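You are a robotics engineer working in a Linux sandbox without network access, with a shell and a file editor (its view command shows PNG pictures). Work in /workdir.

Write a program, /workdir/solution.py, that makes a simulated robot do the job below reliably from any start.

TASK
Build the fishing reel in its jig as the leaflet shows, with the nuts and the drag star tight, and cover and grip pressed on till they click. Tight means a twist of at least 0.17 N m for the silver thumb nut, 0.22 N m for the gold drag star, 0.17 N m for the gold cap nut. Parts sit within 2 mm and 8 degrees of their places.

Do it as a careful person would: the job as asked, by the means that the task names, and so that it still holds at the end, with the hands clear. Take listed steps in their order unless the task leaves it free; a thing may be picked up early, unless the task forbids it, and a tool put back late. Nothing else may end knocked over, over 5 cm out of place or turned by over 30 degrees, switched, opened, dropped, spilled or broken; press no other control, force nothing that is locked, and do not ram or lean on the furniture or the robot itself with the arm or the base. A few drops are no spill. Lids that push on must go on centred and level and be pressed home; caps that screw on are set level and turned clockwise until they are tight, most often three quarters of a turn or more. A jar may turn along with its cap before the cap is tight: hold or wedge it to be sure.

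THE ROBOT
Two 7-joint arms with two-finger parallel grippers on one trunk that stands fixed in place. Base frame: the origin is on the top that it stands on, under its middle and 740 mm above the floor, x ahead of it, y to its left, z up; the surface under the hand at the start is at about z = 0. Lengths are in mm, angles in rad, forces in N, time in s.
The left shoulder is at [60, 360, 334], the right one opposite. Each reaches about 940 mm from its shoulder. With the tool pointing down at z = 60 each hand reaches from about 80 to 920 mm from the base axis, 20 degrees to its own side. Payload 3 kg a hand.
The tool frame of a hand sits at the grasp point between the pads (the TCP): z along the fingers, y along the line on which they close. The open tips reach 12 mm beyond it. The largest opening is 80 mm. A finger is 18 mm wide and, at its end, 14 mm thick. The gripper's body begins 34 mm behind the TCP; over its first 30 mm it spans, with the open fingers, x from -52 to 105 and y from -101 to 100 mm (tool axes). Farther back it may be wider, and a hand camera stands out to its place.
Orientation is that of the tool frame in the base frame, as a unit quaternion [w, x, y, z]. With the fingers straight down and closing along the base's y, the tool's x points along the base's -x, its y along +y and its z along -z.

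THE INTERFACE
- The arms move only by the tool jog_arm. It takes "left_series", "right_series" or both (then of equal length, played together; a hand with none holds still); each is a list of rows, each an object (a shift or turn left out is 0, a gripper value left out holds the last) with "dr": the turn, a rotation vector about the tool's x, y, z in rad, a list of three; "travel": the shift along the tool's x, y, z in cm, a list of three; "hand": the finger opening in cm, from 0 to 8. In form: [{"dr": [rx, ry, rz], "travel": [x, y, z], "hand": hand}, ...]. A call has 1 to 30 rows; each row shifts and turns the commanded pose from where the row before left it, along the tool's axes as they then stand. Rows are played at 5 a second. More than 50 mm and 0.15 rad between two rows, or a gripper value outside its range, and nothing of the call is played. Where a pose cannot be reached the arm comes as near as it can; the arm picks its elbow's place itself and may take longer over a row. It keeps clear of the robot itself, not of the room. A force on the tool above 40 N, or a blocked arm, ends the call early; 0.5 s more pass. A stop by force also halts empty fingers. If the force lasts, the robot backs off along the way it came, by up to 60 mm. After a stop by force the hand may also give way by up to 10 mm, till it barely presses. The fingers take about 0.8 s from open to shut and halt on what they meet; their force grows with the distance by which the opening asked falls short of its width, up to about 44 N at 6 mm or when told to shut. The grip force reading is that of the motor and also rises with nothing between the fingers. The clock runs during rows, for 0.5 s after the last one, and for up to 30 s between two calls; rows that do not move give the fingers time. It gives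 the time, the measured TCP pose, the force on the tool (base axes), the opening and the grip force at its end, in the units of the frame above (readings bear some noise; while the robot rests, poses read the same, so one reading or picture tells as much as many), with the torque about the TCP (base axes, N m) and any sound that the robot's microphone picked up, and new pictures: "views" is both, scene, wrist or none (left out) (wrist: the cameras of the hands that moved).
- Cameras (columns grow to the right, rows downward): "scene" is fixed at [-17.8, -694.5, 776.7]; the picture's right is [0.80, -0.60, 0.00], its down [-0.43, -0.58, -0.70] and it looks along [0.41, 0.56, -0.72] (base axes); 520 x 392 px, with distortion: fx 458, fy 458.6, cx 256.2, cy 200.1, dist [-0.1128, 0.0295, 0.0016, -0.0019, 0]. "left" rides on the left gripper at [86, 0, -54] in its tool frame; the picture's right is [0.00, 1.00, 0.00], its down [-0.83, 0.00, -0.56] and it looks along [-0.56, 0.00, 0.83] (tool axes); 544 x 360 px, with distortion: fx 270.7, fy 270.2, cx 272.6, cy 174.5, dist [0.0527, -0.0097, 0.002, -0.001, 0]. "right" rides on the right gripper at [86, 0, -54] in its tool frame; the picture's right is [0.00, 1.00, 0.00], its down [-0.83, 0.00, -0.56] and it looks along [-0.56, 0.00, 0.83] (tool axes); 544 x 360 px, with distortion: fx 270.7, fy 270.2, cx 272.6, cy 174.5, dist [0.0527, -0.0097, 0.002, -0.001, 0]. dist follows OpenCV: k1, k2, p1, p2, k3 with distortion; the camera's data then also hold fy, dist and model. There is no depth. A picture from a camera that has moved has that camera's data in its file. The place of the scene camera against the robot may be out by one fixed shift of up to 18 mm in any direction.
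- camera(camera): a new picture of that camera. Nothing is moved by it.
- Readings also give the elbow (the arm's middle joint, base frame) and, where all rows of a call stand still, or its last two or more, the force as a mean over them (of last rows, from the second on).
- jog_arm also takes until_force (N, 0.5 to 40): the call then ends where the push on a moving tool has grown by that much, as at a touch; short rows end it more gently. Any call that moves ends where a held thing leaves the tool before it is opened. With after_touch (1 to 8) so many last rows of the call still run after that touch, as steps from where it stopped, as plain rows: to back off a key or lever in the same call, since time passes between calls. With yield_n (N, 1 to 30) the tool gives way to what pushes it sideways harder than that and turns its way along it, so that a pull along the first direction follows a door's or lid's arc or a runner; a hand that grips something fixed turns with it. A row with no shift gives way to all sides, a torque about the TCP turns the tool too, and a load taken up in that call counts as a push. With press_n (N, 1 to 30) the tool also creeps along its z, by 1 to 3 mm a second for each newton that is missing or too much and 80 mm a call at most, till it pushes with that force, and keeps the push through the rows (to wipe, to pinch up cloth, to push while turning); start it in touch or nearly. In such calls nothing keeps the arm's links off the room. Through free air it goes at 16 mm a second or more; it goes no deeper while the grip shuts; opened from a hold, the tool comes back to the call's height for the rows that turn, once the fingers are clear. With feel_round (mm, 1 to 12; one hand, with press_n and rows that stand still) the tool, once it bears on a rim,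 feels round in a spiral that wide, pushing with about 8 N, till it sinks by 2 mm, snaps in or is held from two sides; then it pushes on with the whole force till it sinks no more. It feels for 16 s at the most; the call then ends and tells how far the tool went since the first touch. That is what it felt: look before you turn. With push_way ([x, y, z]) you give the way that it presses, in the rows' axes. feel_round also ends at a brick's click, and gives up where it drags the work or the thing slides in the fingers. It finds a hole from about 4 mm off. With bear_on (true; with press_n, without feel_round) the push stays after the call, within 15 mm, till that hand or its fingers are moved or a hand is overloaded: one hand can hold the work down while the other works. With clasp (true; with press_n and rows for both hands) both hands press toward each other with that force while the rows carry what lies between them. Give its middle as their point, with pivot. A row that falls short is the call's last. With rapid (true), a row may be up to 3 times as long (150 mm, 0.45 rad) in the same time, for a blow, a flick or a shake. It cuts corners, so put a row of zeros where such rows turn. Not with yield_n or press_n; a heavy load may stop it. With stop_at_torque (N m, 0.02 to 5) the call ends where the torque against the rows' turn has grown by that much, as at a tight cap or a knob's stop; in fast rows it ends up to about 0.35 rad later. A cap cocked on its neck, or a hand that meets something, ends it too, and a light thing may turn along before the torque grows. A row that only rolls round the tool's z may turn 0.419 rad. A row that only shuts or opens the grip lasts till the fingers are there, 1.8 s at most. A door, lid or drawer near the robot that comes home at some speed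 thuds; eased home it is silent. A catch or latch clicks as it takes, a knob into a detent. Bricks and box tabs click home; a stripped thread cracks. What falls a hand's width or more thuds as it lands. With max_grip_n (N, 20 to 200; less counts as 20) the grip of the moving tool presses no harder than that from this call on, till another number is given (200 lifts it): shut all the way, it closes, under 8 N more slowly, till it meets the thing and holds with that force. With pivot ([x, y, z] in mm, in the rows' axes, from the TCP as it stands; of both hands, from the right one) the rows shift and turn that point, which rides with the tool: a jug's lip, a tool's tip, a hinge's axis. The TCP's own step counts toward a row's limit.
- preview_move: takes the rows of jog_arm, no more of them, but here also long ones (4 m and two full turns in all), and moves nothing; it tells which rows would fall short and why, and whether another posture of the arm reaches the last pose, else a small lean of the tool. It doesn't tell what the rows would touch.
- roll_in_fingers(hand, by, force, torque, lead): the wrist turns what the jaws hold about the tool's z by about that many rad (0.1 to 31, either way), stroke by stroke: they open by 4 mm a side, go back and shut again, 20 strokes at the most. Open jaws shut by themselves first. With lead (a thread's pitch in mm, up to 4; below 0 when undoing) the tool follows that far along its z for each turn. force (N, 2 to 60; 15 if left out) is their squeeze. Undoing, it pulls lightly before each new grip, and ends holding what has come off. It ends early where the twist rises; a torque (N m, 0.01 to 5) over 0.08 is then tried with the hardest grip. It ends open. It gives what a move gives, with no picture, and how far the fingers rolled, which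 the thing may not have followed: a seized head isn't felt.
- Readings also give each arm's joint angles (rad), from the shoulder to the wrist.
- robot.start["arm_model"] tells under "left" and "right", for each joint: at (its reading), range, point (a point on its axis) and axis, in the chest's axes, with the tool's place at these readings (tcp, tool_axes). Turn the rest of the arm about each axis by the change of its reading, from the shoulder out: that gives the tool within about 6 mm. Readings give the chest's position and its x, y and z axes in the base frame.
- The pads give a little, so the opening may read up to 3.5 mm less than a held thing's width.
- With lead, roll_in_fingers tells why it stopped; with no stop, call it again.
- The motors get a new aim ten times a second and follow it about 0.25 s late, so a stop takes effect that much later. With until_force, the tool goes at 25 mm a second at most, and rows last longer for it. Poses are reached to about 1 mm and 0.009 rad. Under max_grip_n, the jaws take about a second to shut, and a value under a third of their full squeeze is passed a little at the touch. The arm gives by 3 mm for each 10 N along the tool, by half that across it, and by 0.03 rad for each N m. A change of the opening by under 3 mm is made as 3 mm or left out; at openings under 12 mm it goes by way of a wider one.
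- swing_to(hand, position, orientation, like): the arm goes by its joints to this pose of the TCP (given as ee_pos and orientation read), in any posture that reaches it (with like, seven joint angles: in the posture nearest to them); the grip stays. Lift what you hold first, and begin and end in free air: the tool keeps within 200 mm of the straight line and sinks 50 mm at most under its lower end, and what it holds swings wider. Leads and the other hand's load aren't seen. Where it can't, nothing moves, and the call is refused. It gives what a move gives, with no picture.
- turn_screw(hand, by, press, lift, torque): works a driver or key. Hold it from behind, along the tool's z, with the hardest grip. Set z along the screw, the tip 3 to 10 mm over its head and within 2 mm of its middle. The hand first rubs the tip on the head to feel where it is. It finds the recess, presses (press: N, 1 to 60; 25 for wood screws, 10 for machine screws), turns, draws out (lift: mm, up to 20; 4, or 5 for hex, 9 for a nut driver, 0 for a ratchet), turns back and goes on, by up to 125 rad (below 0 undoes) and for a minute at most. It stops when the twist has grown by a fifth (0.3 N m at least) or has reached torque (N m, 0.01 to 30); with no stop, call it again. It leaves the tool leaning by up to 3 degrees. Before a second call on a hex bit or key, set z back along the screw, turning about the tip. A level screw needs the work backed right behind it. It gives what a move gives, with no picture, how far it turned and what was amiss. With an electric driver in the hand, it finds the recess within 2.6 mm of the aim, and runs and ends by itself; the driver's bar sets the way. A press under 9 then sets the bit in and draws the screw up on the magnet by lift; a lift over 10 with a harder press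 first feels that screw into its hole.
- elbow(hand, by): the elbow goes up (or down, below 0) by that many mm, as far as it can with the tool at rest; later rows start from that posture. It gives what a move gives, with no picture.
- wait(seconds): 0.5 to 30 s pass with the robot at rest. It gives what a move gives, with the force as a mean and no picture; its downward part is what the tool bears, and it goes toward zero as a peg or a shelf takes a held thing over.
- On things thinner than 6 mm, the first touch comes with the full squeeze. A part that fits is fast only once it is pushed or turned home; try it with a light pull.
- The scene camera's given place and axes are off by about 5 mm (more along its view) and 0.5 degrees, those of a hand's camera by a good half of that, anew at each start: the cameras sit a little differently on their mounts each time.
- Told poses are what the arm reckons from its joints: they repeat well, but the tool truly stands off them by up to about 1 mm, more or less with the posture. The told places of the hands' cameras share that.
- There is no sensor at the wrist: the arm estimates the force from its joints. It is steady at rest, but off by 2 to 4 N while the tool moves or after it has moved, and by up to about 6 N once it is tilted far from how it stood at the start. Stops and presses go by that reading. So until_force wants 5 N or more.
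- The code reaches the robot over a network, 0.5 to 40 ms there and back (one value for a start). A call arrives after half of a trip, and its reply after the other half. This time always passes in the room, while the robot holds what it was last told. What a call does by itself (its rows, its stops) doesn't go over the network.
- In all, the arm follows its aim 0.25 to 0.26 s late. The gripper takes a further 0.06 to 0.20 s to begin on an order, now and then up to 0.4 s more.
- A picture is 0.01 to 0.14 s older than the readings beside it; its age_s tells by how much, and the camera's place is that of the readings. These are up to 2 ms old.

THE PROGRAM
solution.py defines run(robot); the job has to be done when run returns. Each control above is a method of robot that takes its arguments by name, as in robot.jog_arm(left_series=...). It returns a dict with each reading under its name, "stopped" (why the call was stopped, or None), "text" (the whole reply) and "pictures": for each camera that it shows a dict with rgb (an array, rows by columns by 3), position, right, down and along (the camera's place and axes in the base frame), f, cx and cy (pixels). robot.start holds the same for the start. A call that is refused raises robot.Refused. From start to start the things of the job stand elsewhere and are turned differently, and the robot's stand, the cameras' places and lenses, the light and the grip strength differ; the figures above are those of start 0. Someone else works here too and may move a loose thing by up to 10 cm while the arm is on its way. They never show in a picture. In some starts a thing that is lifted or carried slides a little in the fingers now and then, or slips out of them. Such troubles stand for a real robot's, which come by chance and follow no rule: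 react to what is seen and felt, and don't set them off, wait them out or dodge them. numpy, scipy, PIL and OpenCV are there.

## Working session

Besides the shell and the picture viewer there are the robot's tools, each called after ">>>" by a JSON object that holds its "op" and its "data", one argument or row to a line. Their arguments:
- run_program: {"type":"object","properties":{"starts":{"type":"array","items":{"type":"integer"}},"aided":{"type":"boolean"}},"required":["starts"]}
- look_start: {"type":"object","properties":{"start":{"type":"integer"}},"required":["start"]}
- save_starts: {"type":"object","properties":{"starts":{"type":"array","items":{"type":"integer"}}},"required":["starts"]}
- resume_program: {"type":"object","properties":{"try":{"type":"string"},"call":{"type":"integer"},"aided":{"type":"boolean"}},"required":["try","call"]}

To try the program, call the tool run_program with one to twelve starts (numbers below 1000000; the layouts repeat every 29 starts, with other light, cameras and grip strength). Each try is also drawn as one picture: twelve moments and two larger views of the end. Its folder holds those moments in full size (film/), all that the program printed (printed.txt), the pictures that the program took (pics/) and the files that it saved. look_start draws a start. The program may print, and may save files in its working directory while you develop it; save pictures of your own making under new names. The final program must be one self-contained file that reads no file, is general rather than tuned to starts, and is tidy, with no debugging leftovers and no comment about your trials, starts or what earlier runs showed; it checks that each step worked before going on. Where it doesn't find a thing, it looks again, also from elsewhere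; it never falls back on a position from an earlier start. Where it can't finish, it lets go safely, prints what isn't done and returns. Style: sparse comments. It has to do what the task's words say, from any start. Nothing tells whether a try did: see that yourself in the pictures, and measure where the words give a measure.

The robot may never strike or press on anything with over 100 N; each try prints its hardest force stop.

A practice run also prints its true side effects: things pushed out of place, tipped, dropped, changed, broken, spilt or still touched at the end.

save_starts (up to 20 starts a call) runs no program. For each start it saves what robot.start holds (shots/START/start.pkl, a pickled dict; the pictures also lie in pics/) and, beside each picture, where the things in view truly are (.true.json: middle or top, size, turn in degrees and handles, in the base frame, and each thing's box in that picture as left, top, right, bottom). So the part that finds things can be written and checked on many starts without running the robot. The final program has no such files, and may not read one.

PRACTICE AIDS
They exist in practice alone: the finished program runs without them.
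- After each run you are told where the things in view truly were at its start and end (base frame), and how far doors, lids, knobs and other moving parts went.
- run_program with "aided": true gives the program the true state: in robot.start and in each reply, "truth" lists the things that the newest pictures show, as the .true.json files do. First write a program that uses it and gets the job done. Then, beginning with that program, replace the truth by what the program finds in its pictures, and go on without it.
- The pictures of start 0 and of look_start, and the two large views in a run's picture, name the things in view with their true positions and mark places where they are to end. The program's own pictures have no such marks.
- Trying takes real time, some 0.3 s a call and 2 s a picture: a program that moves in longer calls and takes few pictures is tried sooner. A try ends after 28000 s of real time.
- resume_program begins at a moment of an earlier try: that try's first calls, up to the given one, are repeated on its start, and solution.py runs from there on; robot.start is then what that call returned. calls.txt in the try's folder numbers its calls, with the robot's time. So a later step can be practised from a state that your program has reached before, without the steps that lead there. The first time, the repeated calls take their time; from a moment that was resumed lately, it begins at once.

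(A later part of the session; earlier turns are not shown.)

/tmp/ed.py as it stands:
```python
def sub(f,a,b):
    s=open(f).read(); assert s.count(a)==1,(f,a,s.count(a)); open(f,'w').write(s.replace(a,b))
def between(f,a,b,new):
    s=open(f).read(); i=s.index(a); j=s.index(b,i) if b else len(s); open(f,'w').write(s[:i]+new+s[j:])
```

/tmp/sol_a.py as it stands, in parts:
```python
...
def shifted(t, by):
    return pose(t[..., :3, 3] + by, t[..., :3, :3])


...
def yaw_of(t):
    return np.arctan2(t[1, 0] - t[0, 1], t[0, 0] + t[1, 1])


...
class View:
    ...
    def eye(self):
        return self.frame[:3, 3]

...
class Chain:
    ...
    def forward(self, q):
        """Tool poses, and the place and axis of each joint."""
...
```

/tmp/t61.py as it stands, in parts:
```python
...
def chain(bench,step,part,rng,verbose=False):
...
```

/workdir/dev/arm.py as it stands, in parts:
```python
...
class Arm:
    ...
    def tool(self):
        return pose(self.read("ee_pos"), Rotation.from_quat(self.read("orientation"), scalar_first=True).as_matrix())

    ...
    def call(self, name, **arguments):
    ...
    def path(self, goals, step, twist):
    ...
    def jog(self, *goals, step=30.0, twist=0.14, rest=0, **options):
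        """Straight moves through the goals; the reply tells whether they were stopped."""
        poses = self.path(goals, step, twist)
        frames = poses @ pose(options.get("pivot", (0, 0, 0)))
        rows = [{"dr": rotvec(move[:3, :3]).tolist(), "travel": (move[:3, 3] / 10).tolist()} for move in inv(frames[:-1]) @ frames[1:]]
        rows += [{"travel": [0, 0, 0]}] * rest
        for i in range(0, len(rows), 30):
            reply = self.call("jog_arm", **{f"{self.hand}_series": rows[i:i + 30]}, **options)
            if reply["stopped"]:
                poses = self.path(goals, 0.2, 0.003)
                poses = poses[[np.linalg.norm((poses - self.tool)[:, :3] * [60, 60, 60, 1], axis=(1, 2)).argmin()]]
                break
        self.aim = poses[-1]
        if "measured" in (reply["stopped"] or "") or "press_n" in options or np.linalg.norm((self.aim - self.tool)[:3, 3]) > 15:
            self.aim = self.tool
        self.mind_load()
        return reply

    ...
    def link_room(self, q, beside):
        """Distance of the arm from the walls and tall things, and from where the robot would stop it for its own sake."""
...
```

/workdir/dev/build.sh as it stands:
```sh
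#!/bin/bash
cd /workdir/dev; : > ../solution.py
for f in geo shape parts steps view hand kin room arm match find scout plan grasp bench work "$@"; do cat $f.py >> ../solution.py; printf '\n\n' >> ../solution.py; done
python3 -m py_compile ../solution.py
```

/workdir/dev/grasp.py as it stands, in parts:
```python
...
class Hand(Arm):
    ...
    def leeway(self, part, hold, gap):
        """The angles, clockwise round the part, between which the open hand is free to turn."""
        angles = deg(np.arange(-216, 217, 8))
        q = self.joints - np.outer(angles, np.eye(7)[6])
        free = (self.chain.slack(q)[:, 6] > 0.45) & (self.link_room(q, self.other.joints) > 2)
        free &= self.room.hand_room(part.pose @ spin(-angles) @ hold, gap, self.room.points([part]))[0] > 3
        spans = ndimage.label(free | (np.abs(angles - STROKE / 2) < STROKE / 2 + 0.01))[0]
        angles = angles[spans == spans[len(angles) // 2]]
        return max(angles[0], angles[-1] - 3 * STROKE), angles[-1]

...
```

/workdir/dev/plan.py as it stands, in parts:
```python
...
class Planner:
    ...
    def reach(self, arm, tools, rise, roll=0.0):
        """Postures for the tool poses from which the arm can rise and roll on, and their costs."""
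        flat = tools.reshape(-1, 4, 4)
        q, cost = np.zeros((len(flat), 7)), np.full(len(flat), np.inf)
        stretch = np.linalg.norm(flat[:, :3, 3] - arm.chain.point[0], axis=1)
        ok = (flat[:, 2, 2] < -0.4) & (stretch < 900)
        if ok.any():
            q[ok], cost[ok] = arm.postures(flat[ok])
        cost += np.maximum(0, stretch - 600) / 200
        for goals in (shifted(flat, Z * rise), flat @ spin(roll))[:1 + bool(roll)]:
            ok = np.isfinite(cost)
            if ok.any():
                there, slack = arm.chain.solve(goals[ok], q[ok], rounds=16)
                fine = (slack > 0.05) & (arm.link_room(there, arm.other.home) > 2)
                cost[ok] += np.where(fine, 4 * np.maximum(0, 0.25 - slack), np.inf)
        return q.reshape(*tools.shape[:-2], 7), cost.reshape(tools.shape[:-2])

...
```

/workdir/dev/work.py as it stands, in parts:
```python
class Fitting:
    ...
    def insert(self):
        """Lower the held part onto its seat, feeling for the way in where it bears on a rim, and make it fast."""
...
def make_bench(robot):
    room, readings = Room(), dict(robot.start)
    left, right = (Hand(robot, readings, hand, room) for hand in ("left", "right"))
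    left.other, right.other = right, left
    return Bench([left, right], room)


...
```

```bash
cd /workdir/runs; ls 032_start32; sed -n '1160,1172p' 032_start32/calls.txt | cut -c1-600; cat /workdir/dev/kin.py /workdir/dev/hand.py
```

```text
calls.txt
film
film.png
log.txt
pics
printed.txt
shots_00_000.pkl
shots_00_036.pkl
shots_01_050.pkl
shots_02_061.pkl
shots_03_072.pkl
shots_04_082.pkl
shots_05_092.pkl
shots_06_102.pkl
shots_07_121.pkl
shots_08_131.pkl
shots_09_145.pkl
shots_10_155.pkl
shots_11_165.pkl
shots_12_175.pkl
shots_13_185.pkl
shots_14_196.pkl
shots_15_206.pkl
shots_16_217.pkl
shots_17_227.pkl
solution.py
state_0090.pkl
state_0143.pkl
state_0186.pkl
state_0229.pkl
state_0263.pkl
state_0300.pkl
state_0335.pkl
state_0530.pkl
state_0702.pkl
state_0752.pkl
state_0788.pkl
state_0823.pkl
state_0857.pkl
state_0892.pkl
state_0931.pkl
state_0980.pkl
state_1092.pkl
state_1131.pkl
trace.txt
1160 1793.5 s jog_arm
1161 1794.2 s jog_arm
1162 1795.5 s jog_arm
1163 1799.0 s jog_arm
1164 1799.0 s camera
1165 1801.2 s jog_arm
1166 1803.8 s jog_arm
1167 1804.9 s jog_arm
1168 1807.2 s jog_arm
1169 1807.2 s camera
1170 1808.5 s jog_arm
1171 1811.0 s jog_arm
1172 1812.2 s jog_arm
class Chain:
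    """Kinematics of one arm, for batches of postures."""

    def __init__(self, model, chest_pos, chest_axes):
        axes = np.array(chest_axes, float)
        self.at = np.array(model["at"])
        self.low, self.high = np.array(model["range"]).T
        self.point = np.array(model["point"]) @ axes + chest_pos
        self.axis = unit(np.array(model["axis"]) @ axes)
        self.tool = pose(np.array(model["tcp"]) @ axes + chest_pos, (np.array(model["tool_axes"]) @ axes).T)

    def forward(self, q):
        """Tool poses, and the place and axis of each joint."""
        q = np.atleast_2d(q)
        rot, shift = np.tile(np.eye(3), (len(q), 1, 1)), np.zeros((len(q), 3))
        points, axes = [], []
        for j in range(7):
            points.append(rot @ self.point[j] + shift)
            axes.append(rot @ self.axis[j])
            k, a = skew(self.axis[j]), (q[:, j] - self.at[j])[:, None, None]
            rot = rot @ (np.eye(3) + np.sin(a) * k + (1 - np.cos(a)) * (k @ k))
            shift = points[-1] - rot @ self.point[j]
        tool = np.tile(np.eye(4), (len(q), 1, 1))
        tool[:, :3, :3] = rot @ self.tool[:3, :3]
        tool[:, :3, 3] = rot @ self.tool[:3, 3] + shift
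        return tool, np.stack(points, 1), np.stack(axes, 1)

    def slack(self, q):
        return np.minimum(q - self.low, self.high - q)

    def solve(self, goals, seed=None, swivel=None, rounds=45):
        """Postures for tool poses and their distance from the joint stops (below 0: out of reach)."""
        goals = np.reshape(goals, (-1, 4, 4))
        q = self.guess(goals, swivel) if seed is None else np.array(np.broadcast_to(seed, (len(goals), 7)))
        for i in range(rounds):
            tool, points, axes = self.forward(q)
            miss = np.hstack([(goals[:, :3, 3] - tool[:, :3, 3]) / 300, rotvec(goals[:, :3, :3] @ tool[:, :3, :3].mT)])
            jac = np.concatenate([np.cross(axes, tool[:, None, :3, 3] - points) / 300, axes], 2).mT
            ease = np.clip(self.slack(q) / 0.25, 0.02, 1)[:, :, None]
            inverse = ease * jac.mT @ np.linalg.inv(jac @ (ease * jac.mT) + 1e-4 * np.eye(6))
            wish = np.zeros_like(q)
            if i < rounds - 6:
                wish = 0.5 * (np.exp((self.low - q) / 0.2) - np.exp((q - self.high) / 0.2))
                if swivel is not None:
                    wish[:, 2] += 0.3 * (swivel - q[:, 2])
            step = wish + (inverse @ (miss - (jac @ wish[..., None])[..., 0])[..., None])[..., 0]
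            step /= np.maximum(1, np.abs(step).max(1, keepdims=True) / 0.35)
            q = np.clip(q + step, self.low, self.high)
        return q, np.where(np.linalg.norm(miss, axis=1) < 0.002, self.slack(q).min(1), -1)

    def guess(self, goals, swivel):
        reach = goals[:, :3, 3] - 200 * goals[:, :3, 2] - self.point[0]
        q = np.tile([0, -0.2, 0, 2.3, 0, 1.1, 0.0], (len(goals), 1))
        q[:, 0] = np.arctan2(reach[:, 1], np.maximum(reach[:, 0], 30)) * self.axis[0, 2] - 0.8 * swivel
        q[:, 2] = swivel
        tool, _, axes = self.forward(q)
        x, want = tool[:, :3, 0], goals[:, :3, 0]
        roll = np.arctan2((np.cross(x, want) * axes[:, 6]).sum(1), (x * want).sum(1))
        middle = (self.low[6] + self.high[6]) / 2
        q[:, 6] = np.clip(middle + wrap(roll - middle), self.low[6] + 0.1, self.high[6] - 0.1)
        return q
CAMERA, CAMERA_AXIS = np.array([86.0, 0, -54]), unit(np.array([-0.563, 0, 0.826]))

# Boxes in the tool frame: middle, half sizes, pitch. A finger's y counts from its pad.
BODY_BOXES = [((0, 0, -44), (18.5, 103, 10), 0), ((0, 0, -65), (21, 104, 11), 0), ((0, 0, -97), (25, 104, 21), 0),
              ((-40, 0, -64), (13, 16.5, 19), 0), ((93, 0, -67), (13, 13, 13), -0.6), ((55, 0, -86), (33, 5, 5), -0.35),
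              ((0, 22, -143), (46, 70, 28), 0)]
FINGER_BOXES = [((0, 7.8, 2.1), (9.2, 7.8, 10.1), 0), ((0, 15, -14), (10, 7, 6), 0), ((0, 19, -27), (10.5, 7, 7), 0)]
CORNERS = np.argwhere(np.ones((2, 2, 2))) * 2.0 - 1
BODY_CORNERS = np.vstack([CORNERS * half @ turn(Y * pitch).T + middle for middle, half, pitch in BODY_BOXES])


def box_distance(points, boxes):
    least = np.full(points.shape[:-1], np.inf, np.float32)
    for middle, half, pitch in boxes:
        x, y, z = (points[..., i] - np.float32(middle[i]) for i in range(3))
        if pitch:
            c, s = np.float32([np.cos(pitch), np.sin(pitch)])
            x, z = c * x - s * z, s * x + c * z
        x, y, z = (np.abs(v) - np.float32(h) for v, h in zip((x, y, z), half))
        outside = np.sqrt(np.maximum(x, 0) ** 2 + np.maximum(y, 0) ** 2 + np.maximum(z, 0) ** 2)
        least = np.minimum(least, outside + np.minimum(np.maximum(np.maximum(x, y), z), 0))
    return least


def hand_distance(points, gap):
    """Distance of points in the tool frame from the hand."""
    beside = points.copy()
    beside[..., 1] = np.abs(points[..., 1]) - gap / 2
    return np.minimum(box_distance(points, BODY_BOXES), box_distance(beside, FINGER_BOXES))


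def finger_clouds(gap):
    return [(CORNERS * half + middle + Y * gap / 2) * [1, side, 1] for middle, half, _ in FINGER_BOXES for side in (1, -1)]


def into_tools(tools, points):
    return ((points - tools[:, None, :3, 3]) @ tools[:, :3, :3]).astype(np.float32)


def from_tools(tools, points):
    return points @ tools[:, :3, :3].mT + tools[:, None, :3, 3]


def link_balls(chain, q):
    """The arm as balls: the first 6 stand with the base, then come upper arm, elbow, forearm and wrist."""
    tool, p, a = chain.forward(q)
    shoulder, elbow, wrist = p[:, 0], p[:, 3], p[:, 4]
    foot, bend = shoulder * [1, 1, 0], wrist + unit(a[:, 4]) * ((elbow - wrist) * a[:, 4]).sum(1, keepdims=True)
    balls = [(foot + [-10, 0, 30], 88), (foot + Z * 100, 75), (foot + Z * 175, 62), (foot + Z * 250, 68),
             (shoulder + 65 * a[:, 1], 66), (shoulder - 65 * a[:, 1], 66)]
    balls += [(shoulder + t * (p[:, 2] - shoulder), 64) for t in (0.35, 0.6, 0.85)]
    balls += [(elbow + s * a[:, 3], 62) for s in (-50, 50)]
    balls += [(wrist + t * (bend - wrist) - s * np.sign(shoulder[:, 1:2]) * a[:, 5], radius)
              for t, s, radius in ((0.9, 0, 60), (0.7, 0, 60), (0.5, 30, 70), (0.27, 65, 58), (0, 78, 58), (0, 5, 56))]
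    balls += [(tool[:, :3, 3] - d * tool[:, :3, 2], 48) for d in (185, 240)]
    return tool, np.stack([b[0] for b in balls], 1), np.array([b[1] for b in balls], float)


def view_poses(target, distances, slopes, headings):
    """Tool poses whose camera looks at the target, sloping from the vertical."""
    tools = []
    for distance, slope, heading in product(distances, slopes, headings):
        rot = turn(Z * deg(heading)) @ turn(Y * (np.arcsin(-CAMERA_AXIS[0]) - deg(slope))) @ DOWN
        tools.append(pose(target - rot @ (CAMERA + distance * CAMERA_AXIS), rot))
    return np.array(tools)
```

```bash
cd /workdir/dev; cat > exp.py <<'EOF'
def run(robot):
    bench=make_bench(robot); a=bench.arms[1]
    print([ (x.hand,x.chain.low[6],x.chain.high[6],x.chain.forward(x.joints)[2][0,6]) for x in bench.arms])
    def show(tag,r):
        print(tag,'yaw',np.degrees(yaw_of(a.tool)),a.tool[:3,3],a.joints,'stopped',r['stopped'],[k for k in r if not k.startswith(('left','right'))]); print('   ',[l for l in r['text'].split('\n') if not l.startswith(('left_','right_','chest','truth'))][:4])
    J=lambda rows,**k:a.call('jog_arm',right_series=rows,**k)
    show('roll',J([{'dr':[0,0,0.41]}]*14,rapid=True,pivot=[0,0,0]))
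    show('zero',J([{'dr':[0,0,0.0]}]*2))
    show('back',J([{'dr':[0,0,-0.41]}]*4,rapid=True,pivot=[0,0,0]))
    show('roll plain',J([{'dr':[0,0,0.41]}]*8))
    show('back',J([{'dr':[0,0,-0.41]}]*6,rapid=True,pivot=[0,0,0]))
    show('up',J([{'travel':[0,0,-4.5]}]*20))
    show('down',J([{'travel':[0,0,4.5]}]*4))
EOF
./build.sh devlib exp
```

```text
(no output)
```

>>> {"op": "run_program", "data": {
  "starts": [0],
  "aided": true
}}

```text
start 0: the program ran to its end; ended at 15 s after 7 calls; force stops 0; side effects: none; picture: runs/033_start0/film.png
truly, at the start (base frame, mm): green braid spool middle [347.0, 353.0, 56.0], turned 180.0 degrees; reel foot middle [232.0, 447.0, 13.0], turned 167.0 degrees; frame pillar middle [267.0, 255.0, 42.0], turned -95.0 degrees; frame pillar middle [262.0, 200.0, 42.0], turned -95.0 degrees; reel head plate middle [380.0, 201.0, 48.0], turned 68.0 degrees; steel pinion middle [321.0, -322.0, 16.0], turned 83.0 degrees; black drag washer middle [350.0, -140.0, 19.0], turned -90.0 degrees; steel drag washer middle [350.0, -210.0, 20.0], turned -90.0 degrees; black drag washer middle [350.0, -280.0, 19.0], turned -90.0 degrees; flanged drag sleeve middle [502.0, -337.0, 9.0], turned 18.0 degrees; crank arm middle [421.0, -356.0, 31.0], turned -129.0 degrees; silver thumb nut middle [221.0, 289.0, 9.0], turned 52.0 degrees; silver thumb nut middle [456.0, 398.0, 17.0], turned 108.0 degrees; black gear cover middle [412.0, -252.0, 23.0], turned -164.0 degrees; gold drag star middle [288.0, -422.0, 16.0], turned -4.0 degrees; gold cap nut middle [233.0, -307.0, 12.0], turned -104.0 degrees
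truly, at the end (base frame, mm): green braid spool middle [347.0, 353.0, 56.0], turned 180.0 degrees; reel head plate middle [380.0, 201.0, 48.0], turned 68.0 degrees; steel pinion middle [321.0, -322.0, 16.0], turned 83.0 degrees; black drag washer middle [350.0, -140.0, 19.0], turned -90.0 degrees; steel drag washer middle [350.0, -210.0, 20.0], turned -90.0 degrees; black drag washer middle [350.0, -280.0, 19.0], turned -90.0 degrees; flanged drag sleeve middle [502.0, -337.0, 9.0], turned 18.0 degrees; crank arm middle [421.0, -356.0, 31.0], turned -129.0 degrees; silver thumb nut middle [456.0, 398.0, 17.0], turned 108.0 degrees; black gear cover middle [412.0, -252.0, 23.0], turned -164.0 degrees; gold drag star middle [288.0, -422.0, 16.0], turned -4.0 degrees; gold cap nut middle [233.0, -307.0, 12.0], turned -104.0 degrees; leaflet middle [596.0, 58.0, 133.0], turned -88.0 degrees; reel tail plate middle [285.0, 0.0, 62.0], turned -90.0 degrees; parts board middle [355.0, -265.0, 11.0], turned -90.0 degrees
[('left', -3.64774, 2.07694, array([-0.,  0.,  1.])), ('right', -3.64774, 2.07694, array([ 0.,  0., -1.]))]
roll yaw -112.6198649484169 [ 434.5 -477.5  340.8] [-2.02 -1.72  0.96  2.4   1.21  2.09  2.07] stopped None ['stopped', 'text', 'time_s', 'chest position', 'chest axes', 'truth', 'pictures']
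    ['time_s: 3.5', 'right hand out of reach, approached as far as the arm can: row 9 (row 9: joint 2, 7 at its end (1 is at the shoulder); short by 1.0 mm and 0.297 rad)', "right joints allow a turn about the tool's z of: [0.0, -6.283]"]
zero yaw -112.6198649484169 [ 434.4 -477.3  341.2] [-2.02 -1.72  0.96  2.4   1.21  2.09  2.07] stopped None ['stopped', 'text', 'time_s', 'chest position', 'chest axes', 'truth', 'pictures']
    ['time_s: 4.4', "right joints allow a turn about the tool's z of: [0.0, -6.283]"]
back yaw 90.0 [ 434.  -477.4  341.1] [-1.73 -1.29  1.03  2.44  0.98  1.67  0.61] stopped None ['stopped', 'text', 'time_s', 'chest position', 'chest axes', 'truth', 'pictures']
    ['time_s: 5.7', "right joints allow a turn about the tool's z of: [1.571, -4.887]"]
roll plain yaw 53.13010235415598 [ 433.6 -477.7  342.1] [-2.03 -1.72  0.96  2.39  1.2   2.09  2.07] stopped None ['stopped', 'text', 'time_s', 'chest position', 'chest axes', 'truth', 'pictures']
    ['time_s: 7.7', 'right hand out of reach, approached as far as the arm can: row 5 (row 5: joint 2, 7 at its end (1 is at the shoulder); short by 1.0 mm and 0.401 rad)', "right joints allow a turn about the tool's z of: [0.0, -6.283]"]
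back yaw -53.13010235415598 [ 433.7 -478.2  342.1] [-1.64 -1.14  1.02  2.45  0.89  1.55 -0.13] stopped None ['stopped', 'text', 'time_s', 'chest position', 'chest axes', 'truth', 'pictures']
    ['time_s: 9.4', "right joints allow a turn about the tool's z of: [2.443, -4.189]"]
up yaw 180.0 [ 432.6 -480.2  776.7] [-2.6  -0.32  1.58  0.56  0.56  2.5   0.39] stopped None ['stopped', 'text', 'time_s', 'chest position', 'chest axes', 'truth', 'pictures']
    ['time_s: 12.5', 'right hand out of reach, approached as far as the arm can: row 10 (row 10: the arm is stretched; short by 16.0 mm and 0.0 rad)', "right joints allow a turn about the tool's z of: [1.745, -4.189]"]
down yaw -126.86989764635291 [ 433.  -478.8  596.5] [-1.62 -0.77  0.73  1.79  0.52  1.93  0.09] stopped None ['stopped', 'text', 'time_s', 'chest position', 'chest axes', 'truth', 'pictures']
    ['time_s: 14.8', "right joints allow a turn about the tool's z of: [2.618, -4.189]"]
```

```bash
cd /workdir/dev; cat > /tmp/e2.py <<'EOF'
import sys; sys.path.insert(0,'/tmp')
from ed import *
sub('kin.py','''    def solve(self''','''    def rolled(self, q, angles):
        """The postures with the hand turned about its own z."""
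        return q + np.outer(angles, np.eye(7)[6]) * np.sign(self.axis[6] @ self.tool[:3, 2])

    def solve(self''')
sub('grasp.py','q = self.joints - np.outer(angles, np.eye(7)[6])','q = self.chain.rolled(self.joints, angles)')
between('plan.py','        for goals in (shifted(flat, Z * rise)','        return q.reshape(*tools','''        for turning in range(1 + bool(roll)):
            ok = np.isfinite(cost)
            if ok.any():
                there, slack = arm.chain.rolled(q[ok], roll) if turning else arm.chain.solve(shifted(flat[ok], Z * rise), q[ok], rounds=16)
                fine = (slack > 0.05 + 0.25 * turning) & (arm.link_room(there, arm.other.home) > 2)
                cost[ok] += np.where(fine, 4 * np.maximum(0, 0.25 - slack), np.inf)
''')
sub('kin.py','''        """The postures with the hand turned about its own z."""
        return q + np.outer(angles, np.eye(7)[6]) * np.sign(self.axis[6] @ self.tool[:3, 2])
''','''        """Postures with the hand turned about its own z, and the wrist's distance from its stops."""
        q = q + np.outer(angles, np.eye(7)[6]) * np.sign(self.axis[6] @ self.tool[:3, 2])
        return q, self.slack(q)[:, 6]
''')
sub('grasp.py','q = self.chain.rolled(self.joints, angles)','q, slack = self.chain.rolled(self.joints, angles)')
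sub('grasp.py','(self.chain.slack(q)[:, 6] > 0.45)','(slack > 0.45)')
sub('arm.py','''            if reply["stopped"]:
                poses = self.path''','''            short = "out of reach" in reply["text"]
            if reply["stopped"] or short:
                poses = self.path''')
sub('arm.py','''        if "measured" in (reply["stopped"] or "") or "press_n" in options or np''','''        if short or "measured" in (reply["stopped"] or "") or np''')
EOF
python3 /tmp/e2.py; grep -n 'press_n\|rest=' *.py; cd ../runs; cat 032*/trace.txt | grep -o 'stopped in row.*' | sed 's/row [0-9]*//; s/(.* hand)//' | sort | uniq -c; echo; sed -n '/STEP 1 /,/STEP 2 /p' 032_start33/log.txt | cut -c1-200; sed -n '/STEP 13/,/STEP 14/p' 032_start36/log.txt | cut -c1-200;  awk '$1>=897 && $1<=945' 032_start36/trace.txt | cut -c1-240
```

```text
arm.py:79:    def jog(self, *goals, step=30.0, twist=0.14, rest=0, **options):
      5 stopped in  : the force on the tool changed by as much as was asked; the commanded pose now 
     23 stopped in  : the force on the tool changed by as much as was asked; the commanded pose now l
     18 stopped in  : the force on the tool changed by as much as was asked; the commanded pose now li
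      4 stopped in  : the held thing left the tool; the commanded pose is now the measured one
     48 stopped in  : the torque grew by the amount asked; the commanded pose is now the measured one

[157] == STEP 1 spool t 323.90 real 649.11 cpu 205.27 MB 449
[170] plan spool (243.97 456.19 46.01) 8.15 <0.0 -0.2 1.0 y-1.0 t10> True 3.48 right drop 0.00 hold (3.00 0.00 89.00) lean 45.00 cpu 8.85
[176]   there? 0.76 0.83 0.71 False 0
[176]   pick shift (0.36 -0.01 0.12) tilt 8.50 <-0.3 -0.2 0.9 y-1.0 t10> q (0.76 1.72) (0.30 0.18 0.29 0.27 0.18)
[179]   gap 6.60 6.20 22.80 (-0.41 0.27 -0.68) (0.00 1.10 0.00)
[180]    held (0.64 -0.22 0.39) px 1.42 (0.49 0.22 0.19 0.19) true <0.6 -1.0 -0.6 y-2.0 t10>
[187]    held (0.27 0.03 1.59) px 2.82 (0.57 0.51 0.35 0.35) true <0.1 0.1 1.8 y39.0 t0>
[187]   host tail plate (-0.11 0.12 -0.43) (0.05 0.01 0.39) (0.33 0.33 0.32 0.17 0.19) yaw -0.02 -
[189]    held (0.16 0.10 0.12) px 0.44 (0.42 0.38 0.37 0.34) true <0.6 -0.1 2.3 y40.0 t1>
[190]    lower 11.31 (-1.40 1.80 2.60) True 
[214]    felt nothing
[215]   inserted (0.43 0.21 13.61) drop 0.00 inside 11.20
[215] TROUBLE the spool does not go in
[223]    held (0.54 0.05 0.60) px 1.59 (0.35 0.25 0.24 0.28) true <1.5 -0.3 2.8 y34.0 t3>
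[225]   set down (150.00 14.68 0.00) 1.31
[232] plan spool (144.49 13.80 45.96) 0.00 <0.5 0.2 0.0 y34.0 t0> True 0.17 left drop 0.00 hold (0.00 0.00 87.50) lean 15.00 cpu 0.67
[240]   there? 0.74 0.70 0.98 False 0
[240]   pick shift (0.94 0.57 0.03) tilt 0.00 <-0.4 -0.4 0.0 y34.0 t0> q (0.71 1.99) (0.21 0.13 0.32 0.35)
[243]   gap 6.60 6.20 23.40 (-0.01 0.09 -0.17) (-1.60 2.00 0.00)
[244]    held (-0.36 -0.23 -0.13) px 0.83 (0.68 0.58 0.46 0.40) true <-0.5 -0.3 -0.1 y34.0 t0>
[250]    held (0.24 0.22 -0.03) px 0.51 (0.72 0.60 0.60 0.52) true <-0.7 0.2 -0.6 y141.0 t1>
[250]   host tail plate (0.61 0.26 0.53) (0.04 -0.03 -0.09) (0.34 0.28 0.25 0.20 0.18) yaw -0.12 -
[252]    held (0.16 0.35 -0.03) px 0.69 (0.69 0.57 0.57 0.52) true <-1.3 1.3 -0.4 y141.0 t0>
[253]    lower 0.23 (-1.90 -0.50 -1.70) False 
[253]   inserted (-1.25 -0.15 3.23) drop 0.00 inside 11.20
[260]   host tail plate (0.02 -0.24 -0.19) (0.06 -0.01 -0.19) (0.33 0.27 0.26 0.21 0.22) yaw -0.31 -
[260]   check (0.13 4.27 6.06 7.71) (0.69 0.39 0.35 0.32) 0 (0.59 0.46 0.13) true <0.4 0.8 -0.2 y141.0 t0>
[261] == STEP 2 foot t 487.80 real 827.03 cpu 229.48 MB 449
[888] == STEP 13 sleeve t 1376.50 real 1995.37 cpu 308.79 MB 446
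[896] TROUBLE the sleeve cannot be taken hold of
[902] plan sleeve (182.29 -382.29 8.51) 0.00 <-0.3 0.3 0.5 y-152.0 t0> True 7.58 left drop 0.00 hold (0.00 0.00 20.50) lean -30.00 cpu 10.18
[908] TROUBLE the left arm did not get through: out of reach
[915] plan sleeve (182.37 -382.28 8.48) 0.00 <-0.4 0.3 0.5 y-152.0 t0> True 7.99 left drop 0.00 hold (0.00 0.00 20.50) lean -30.00 cpu 9.83
[923] TROUBLE the left arm did not get through: out of reach
[930] plan sleeve (182.51 -382.23 8.50) 0.00 <-0.5 0.2 0.5 y-152.0 t0> True 8.04 left drop 0.00 hold (0.00 0.00 20.50) lean -30.00 cpu 9.06
[939]   there? 0.74 0.54 1.00 False 0
[939]   pick shift (0.53 0.00 0.23) tilt 0.00 <-1.0 0.2 0.3 y-152.0 t0> q (0.54 2.00) (0.41 0.32 0.34 0.22)
[942]   gap 17.20 18 19.80 (-0.24 0.10 0.05) (-2.50 2.30 2.90)
[943]    held (-1.48 -0.03 0.03) px 2.80 (0.37 0.59 0.28 0.22) true <-1.9 -0.0 0.8 y-152.0 t0>
[951]    held (-0.16 0.01 -0.17) px 0.72 (0.47 0.21 0.21 0.25) true <-1.2 0.1 0.4 y41.0 t0>
[951]   host frame (0.27 -0.42 -0.59) (0.09 0.11 -0.40) (0.28 0.17 0.19 0.11 0.12) yaw -3.27 <-1.1 0.1 0.2 y-93.0 t0>
[953]    held (0.06 0.13 -0.32) px 0.78 (0.45 0.14 0.14 0.19) true <-1.8 0.4 0.6 y41.0 t0>
[954]    lower 26.42 (-0.40 -0.90 3.50) True 
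[956]    lower 0.62 (-6.30 -0.40 5.30) False 
[956]   inserted (-1.60 -0.97 3.62) drop 0.00 inside 29.00
[963]   host frame (0.37 -0.50 -0.04) (0.02 -0.13 -0.09) (0.35 0.29 0.29 0.19 0.21) yaw -3.37 <-0.3 0.6 0.2 y-93.0 t0>
[963]   check (0.36 4.06 5.98 7.52) (0.69 0.50 0.38 0.35) 0 (-0.30 -0.28 0.36) true <-1.1 0.3 -0.4 y41.0 t0>
[964] == STEP 14 cover t 1556.60 real 2223.98 cpu 373.70 MB 446
897 1415.8 left wait {'seconds': '1.00'} -> (221.30 -381.90 89.30) q (1.25 1.20 -0.05 0.81 0.60 1.40 1.04) F (-2.50 0.60 3.60) gap 40.4  
898 1417.3 right wait {'seconds': '1.00'} -> (320.10 -359.80 660.20) q (0.00 -0.70 0.00 1.83 -0.00 2.01 0.00) F (-2.00 0.40 1.00) gap 35.6  
899 1422.9 left swing_to {'position': '(255.37 -382.23 111.82)', 'like': '(1.24 1.09 0.00 0.91 0.34 1.27 -2.03)'} -> (255.00 -382.50 111.50) q (1.20 1.10 0.07 0.90 0.27 1.27 -2.00) F (-2.20 1.10 1.60) gap 40.4  
901 1428.8 left swing_to {'position': '(221.60 -382.23 89.02)', 'like': '(1.22 1.20 0.00 0.81 0.55 1.39 1.05)'} -> (222.00 -382.00 88.60) q (1.24 1.19 -0.02 0.81 0.57 1.39 1.04) F (-3.30 1.20 2.20) gap 40.4  
903 1441.9 left jog_arm {'left_series': 1, 'max_grip_n': '20'} -> (221.90 -381.90 89.00) q (1.24 1.19 -0.02 0.81 0.57 1.39 1.04) F (-2.80 1.80 1.90) gap 31.4  
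904 1442.9 left swing_to {'position': '(221.41 -381.37 138.31)', 'like': '(1.23 1.11 -0.02 0.85 0.57 1.43 1.07)'} -> (221.40 -380.90 138.40) q (1.23 1.10 -0.02 0.86 0.56 1.43 1.07) F (-2.90 1.20 1.80) gap 31.4  
905 1447.7 left swing_to {'position': '(182.29 -307.29 105.51)', 'like': '(0.81 0.89 0.61 1.51 0.03 1.03 -1.95)'} -> (182.30 -306.90 106.50) q (0.78 0.90 0.64 1.52 0.00 1.03 -1.93) F (-2.30 0.10 2.40) gap 31.4  
907 1449.2 left swing_to {'position': '(193.18 -366.22 156.82)', 'like': '(0.93 1.02 0.58 1.12 0.01 1.27 -1.89)'} -> (192.70 -365.70 156.90) q (0.93 1.01 0.58 1.12 0.01 1.27 -1.89) F (-1.30 2.40 -0.20) gap 31.4  
908 1450.8 left jog_arm {'left_series': 5} -> (183.70 -381.90 72.20) q (1.00 1.21 0.55 0.96 -0.02 1.22 -1.92) F (-2.60 2.10 1.20) gap 31.4  
909 1452.3 left wait {'seconds': '1.00'} -> (183.50 -381.80 72.00) q (1.00 1.21 0.55 0.97 -0.02 1.22 -1.92) F (-2.40 2.00 1.20) gap 31.4  
910 1453.8 right wait {'seconds': '1.00'} -> (320.10 -359.80 660.20) q (0.00 -0.70 0.00 1.83 -0.00 2.01 0.00) F (-2.00 0.30 0.80) gap 35.6  
911 1455.5 left swing_to {'position': '(182.88 -381.88 121.70)', 'like': '(1.01 1.11 0.51 1.00 0.04 1.27 -1.91)'} -> (182.50 -381.90 122.40) q (1.02 1.10 0.50 1.00 0.06 1.26 -1.91) F (-5.00 -0.30 2.40) gap 31.4  
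912 1456.9 left swing_to {'position': '(255.32 -382.29 111.81)', 'like': '(1.24 1.09 0.00 0.91 0.34 1.27 -2.03)'} -> (255.70 -382.00 112.40) q (1.21 1.09 0.05 0.92 0.29 1.26 -2.01) F (-3.40 3.10 2.30) gap 31.4  
914 1462.6 left swing_to {'position': '(221.54 -382.29 89.00)', 'like': '(1.22 1.20 0.00 0.81 0.55 1.39 1.05)'} -> (222.00 -381.90 89.50) q (1.23 1.19 -0.02 0.82 0.56 1.38 1.05) F (-3.80 1.20 1.60) gap 31.4  
916 1474.0 left jog_arm {'left_series': 1, 'max_grip_n': '20'} -> (221.90 -381.90 89.40) q (1.23 1.19 -0.02 0.82 0.56 1.38 1.05) F (-3.80 1.30 1.70) gap 31.4  
917 1475.1 left swing_to {'position': '(222.36 -381.98 140.16)', 'like': '(1.23 1.10 -0.01 0.85 0.56 1.43 1.07)'} -> (222.80 -382.00 140.50) q (1.23 1.10 -0.01 0.85 0.56 1.43 1.08) F (-3.00 2.00 1.20) gap 31.4  
918 1477.7 left swing_to {'position': '(234.14 -321.36 71.92)', 'like': '(0.89 1.06 0.47 1.21 0.12 1.22 -0.29)'} -> (234.70 -321.30 72.60) q (0.89 1.07 0.47 1.20 0.12 1.23 -0.29) F (-2.80 0.80 3.90) gap 31.4  
919 1480.2 left swing_to {'position': '(182.37 -307.28 125.48)', 'like': '(0.55 1.03 0.95 1.56 -0.31 1.01 -1.66)'} -> (182.90 -306.90 126.10) q (0.56 1.01 0.93 1.57 -0.29 1.00 -1.67) F (-1.60 0.30 2.20) gap 31.4  
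920 1481.1 left swing_to {'position': '(182.37 -307.28 75.48)', 'like': '(0.55 1.15 0.95 1.54 -0.43 0.97 -1.64)'} -> (182.10 -307.40 75.70) q (0.55 1.14 0.95 1.54 -0.41 0.96 -1.64) F (-1.50 1.50 4.10) gap 31.4  
922 1482.6 left swing_to {'position': '(192.47 -366.70 126.38)', 'like': '(0.76 1.14 0.85 1.19 -0.26 1.16 -1.71)'} -> (192.00 -367.00 127.00) q (0.77 1.14 0.84 1.19 -0.26 1.17 -1.71) F (-3.00 1.30 0.20) gap 31.4  
923 1484.1 left jog_arm {'left_series': 5} -> (184.50 -380.30 79.30) q (0.84 1.25 0.81 1.07 -0.28 1.15 -1.73) F (-2.20 3.20 3.50) gap 31.4  
924 1485.6 left wait {'seconds': '1.00'} -> (184.70 -380.30 79.50) q (0.84 1.25 0.81 1.07 -0.28 1.15 -1.73) F (-2.30 3.20 3.40) gap 31.4  
925 1487.1 right wait {'seconds': '1.00'} -> (320.10 -359.70 660.20) q (0.00 -0.70 0.00 1.83 -0.00 2.01 0.00) F (-2.50 -0.10 1.20) gap 35.6  
926 1488.9 left swing_to {'position': '(183.91 -380.71 130.14)', 'like': '(0.86 1.13 0.75 1.10 -0.16 1.19 -1.74)'} -> (183.30 -380.50 130.90) q (0.86 1.13 0.75 1.11 -0.16 1.19 -1.74) F (-3.70 1.70 2.10) gap 31.4  
927 1490.7 left swing_to {'position': '(255.39 -382.28 111.78)', 'like': '(1.24 1.09 0.00 0.91 0.34 1.27 -2.03)'} -> (255.60 -382.20 112.50) q (1.22 1.09 0.04 0.92 0.31 1.26 -2.01) F (-3.50 0.70 3.70) gap 31.4  
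929 1496.4 left swing_to {'position': '(221.62 -382.28 88.97)', 'like': '(1.22 1.20 0.00 0.81 0.55 1.39 1.05)'} -> (221.70 -382.60 89.30) q (1.25 1.20 -0.05 0.81 0.60 1.40 1.04) F (-2.60 1.90 1.20) gap 31.4  
931 1507.0 left jog_arm {'left_series': 1, 'max_grip_n': '20'} -> (221.70 -382.70 89.40) q (1.25 1.20 -0.05 0.81 0.60 1.39 1.04) F (-2.60 1.90 1.10) gap 31.4  
932 1508.8 left swing_to {'position': '(222.35 -382.67 139.47)', 'like': '(1.25 1.11 -0.05 0.84 0.58 1.44 1.07)'} -> (221.80 -382.30 138.70) q (1.25 1.11 -0.05 0.84 0.58 1.44 1.07) F (0.10 1.20 1.20) gap 31.4  
933 1512.3 left swing_to {'position': '(224.41 -324.11 93.30)', 'like': '(0.92 1.06 0.45 1.15 0.14 1.32 -0.37)'} -> (224.30 -323.80 93.50) q (0.92 1.06 0.46 1.15 0.14 1.31 -0.37) F (-1.40 1.30 1.90) gap 31.4  
934 1514.9 left swing_to {'position': '(182.51 -307.23 155.50)', 'like': '(0.60 1.01 0.95 1.45 -0.30 1.20 -1.82)'} -> (182.40 -307.00 155.80) q (0.60 1.01 0.94 1.45 -0.29 1.20 -1.82) F (-1.80 1.30 2.10) gap 31.4  
935 1515.8 left swing_to {'position': '(182.51 -307.23 105.50)', 'like': '(0.59 1.12 0.96 1.44 -0.40 1.15 -1.80)'} -> (181.80 -307.30 105.30) q (0.60 1.11 0.95 1.44 -0.39 1.16 -1.81) F (-0.80 1.20 4.20) gap 31.4  
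937 1517.4 left swing_to {'position': '(193.85 -366.13 155.16)', 'like': '(0.85 1.16 0.82 1.00 -0.26 1.39 -1.87)'} -> (193.40 -366.40 155.00) q (0.85 1.16 0.81 0.99 -0.25 1.40 -1.86) F (-2.10 1.20 2.20) gap 31.4  
938 1518.4 left swing_to {'position': '(182.51 -382.23 65.50)', 'like': '(0.96 1.35 0.76 0.82 -0.28 1.34 -1.92)'} -> (182.30 -382.80 66.10) q (0.97 1.36 0.76 0.79 -0.28 1.36 -1.92) F (-2.80 2.20 2.90) gap 31.4  
940 1520.6 left jog_arm {'left_series': 2, 'until_force': '12'} -> (182.70 -382.40 33.00) q (0.98 1.40 0.75 0.79 -0.28 1.30 -1.91) F (-2.60 1.70 2.20) gap 31.4  
941 1521.9 left jog_arm {'left_series': 4, 'until_force': '8'} -> (183.40 -382.30 20.70) q (0.99 1.44 0.74 0.75 -0.28 1.31 -1.93) F (-2.50 2.20 3.70) gap 31.4  
942 1523.2 left jog_arm {'left_series': 1, 'max_grip_n': '20'} -> (182.80 -382.30 20.80) q (0.98 1.43 0.74 0.77 -0.28 1.29 -1.92) F (-2.50 2.30 2.90) gap 17.2  
944 1524.7 left jog_arm {'left_series': 4} -> (183.40 -382.20 65.10) q (0.95 1.33 0.76 0.86 -0.27 1.31 -1.89) F (-1.30 0.00 1.50) gap 17.2  
945 1526.5 left swing_to {'position': '(182.74 -382.14 194.49)', 'like': '(0.94 1.12 0.73 0.88 -0.15 1.45 -1.85)'} -> (183.80 -382.20 194.80) q (0.94 1.12 0.73 0.88 -0.15 1.45 -1.85) F (-2.70 2.60 0.40) gap 17.2  
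```

```bash
cd /workdir/runs; sed -n '/STEP 9 /,/STEP 10 /p' 032_start39/log.txt | cut -c1-200; grep -B6 -A12 'no free way' 032_start30/log.txt | grep -v held| cut -c1-200; python3 ../dev/show.py 032_start39 | grep -B2 -A6 gone
```

```text
[687] == STEP 9 gear t 1059.30 real 1726.79 cpu 255.62 MB 457
[692]   gone gear (150.07 -178.03 5.26) <-0.1 1.0 -0.3 y48.0 t0>
[699]   found gear (149.75 -177.94 5.04) 0.00 388.13 <0.2 0.9 -0.0 y48.0 t0>
[704] plan gear (150.31 -177.23 5.10) 0.00 <-0.3 0.2 -0.1 y48.0 t0> True 3.08 left drop 18.00 hold (0.00 0.00 17.00) lean 30.00 cpu 10.94
[710]   there? 0.74 0.73 1.00 False 0
[710]   pick shift (0.14 -0.24 0.15) tilt 0.00 <-0.5 0.5 -0.3 y48.0 t0> q (0.74 2.00) (0.26 0.27 0.26 0.29)
[713]   gap 33.60 34 17.40 (-0.28 -0.60 -0.09) (-0.80 1.10 -1.30)
[714]    held (0.16 0.10 -0.11) px 0.43 (0.67 0.51 0.47 0.34) true <-0.0 -0.1 0.3 y48.0 t0>
[720]    held (0.05 -0.17 -0.09) px 0.60 (0.63 0.47 0.47 0.38) true <0.3 0.4 -0.0 y-8.0 t0>
[720]   host frame (-0.08 -0.00 0.35) (0.02 -0.05 -0.02) (0.34 0.29 0.24 0.16 0.14) yaw -2.85 <-0.5 -0.0 -0.3 y-93.0 t0>
[722]    held (0.07 -0.12 -0.33) px 0.86 (0.66 0.42 0.42 0.40) true <-0.1 -0.3 0.1 y-8.0 t0>
[723]    lower -1.54 (0.10 -0.30 -1.80) False 
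[723]   inserted (-0.11 0.03 16.46) drop 18.00 inside 46.80
[731]   host frame (0.12 -0.01 -0.48) (-0.05 -0.09 -0.08) (0.31 0.23 0.20 0.12 0.12) yaw -2.93 <-0.6 -0.1 0.2 y-93.0 t0>
[731]   check (0.33 4.32 5.99 7.48) (0.58 0.39 0.35 0.30) 0 (0.06 -0.05 0.33) true <-0.7 0.7 -0.0 y-8.0 t0>
[732] == STEP 10 black washer t 1142.80 real 1811.93 cpu 280.52 MB 457
[1000]    press (0.35 0.14 0.40) (-4.40 9.20 23.90)  None
[1001]    press (0.45 0.04 0.40) (-5.20 10.30 26.60)  None
[1008]   host frame (-0.12 -0.18 -0.15) (0.01 -0.00 0.04) (0.41 0.36 0.39 0.25 0.25) yaw -3.03 <-0.0 -0.4 0.1 y-93.0 t0>
[1008]   check (0.37 4.40 5.94 7.37) (0.83 0.45 0.45 0.42) 0 (-0.03 0.23 0.37) true <-0.4 -0.4 -0.6 y-94.0 t0>
[1009] == STEP 15 star t 1597.80 real 2465.64 cpu 412.72 MB 447
[1024] plan star (546.37 -267.42 5.94) 0.00 - True 0.64 right drop 0.00 hold (7.00 0.00 14.50) lean 0.00 cpu 1.14
[1029] TROUBLE the right arm has no free way
[1040] plan star (547.10 -267.22 5.92) 0.00 - True 0.94 right drop 0.00 hold (7.00 0.00 14.50) lean 0.00 cpu 1.30
[1051]   there? 0.76 0.74 1.00 False 0
[1051]   pick shift (-0.14 0.05 -0.01) tilt 0.00 - q (0.74 2.00) (0.22 0.23 0.26 0.26)
[1054]   gap 50.90 52 17.90 (0.22 0.56 0.26) (-1.30 1.30 1.30)
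[1056] TROUBLE the right arm has no free way
[1068]   set down (390.00 138.13 0.00) 0.16
[1074] plan star (388.43 137.14 5.89) 0.00 - True 0.64 left drop 0.00 hold (7.00 0.00 14.50) lean 0.00 cpu 1.08
[1084]   there? 0.74 0.63 1.00 False 0
[1084]   pick shift (-0.23 0.21 0.44) tilt 0.00 - q (0.75 2.00) (0.23 0.20 0.33 0.34)
[1087]   gap 50.90 52 17.90 (0.43 0.00 -0.02) (0.20 0.30 1.10)
[1094]   host frame (-0.27 0.13 0.47) (-0.04 0.08 -0.01) (0.37 0.31 0.26 0.17 0.17) yaw -3.04 <0.2 -0.5 -0.4 y-93.0 t0>
[1097]    lower 7.98 (0.20 1.20 1.90) True 
[1098]   inserted (0.07 -0.09 7.98) drop 0.00 inside 11.50
129 left [306.5 113.8 181.5] [('host', ['tail plate', 'bush', 'spool', 'foot', 'pillar', 'pillar', 'frame', 'nut', 'nut']), ('check', ['pinion'])]
130 left [305.7  89.2 182.2] [('host', ['tail plate', 'bush', 'spool', 'foot', 'pillar', 'pillar', 'frame', 'nut', 'nut']), ('check', ['pinion'])]
131 left [ 167.6 -167.6   93.5] [('gone', ['gear'])]
132 left [ 149.8 -159.5   93.9] [('gone', ['gear'])]
136 left [ 149.2 -156.7   92.9] [('inspect', ['gear'])]
137 left [ 165.5 -168.5   94. ] [('inspect', ['gear'])]
138 left [ 200.4 -102.2   72.1] [('pick', ['gear'])]
139 left [ 150.9 -176.9   61.7] [('pick', ['gear'])]
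140 left [ 151.1 -177.6   17.2] [('held', ['gear'])]
141 left [334.8  77.6 209.6] [('host', ['tail plate', 'bush', 'spool', 'foot', 'pillar', 'pillar', 'frame', 'nut', 'nut', 'pinion'])]
```

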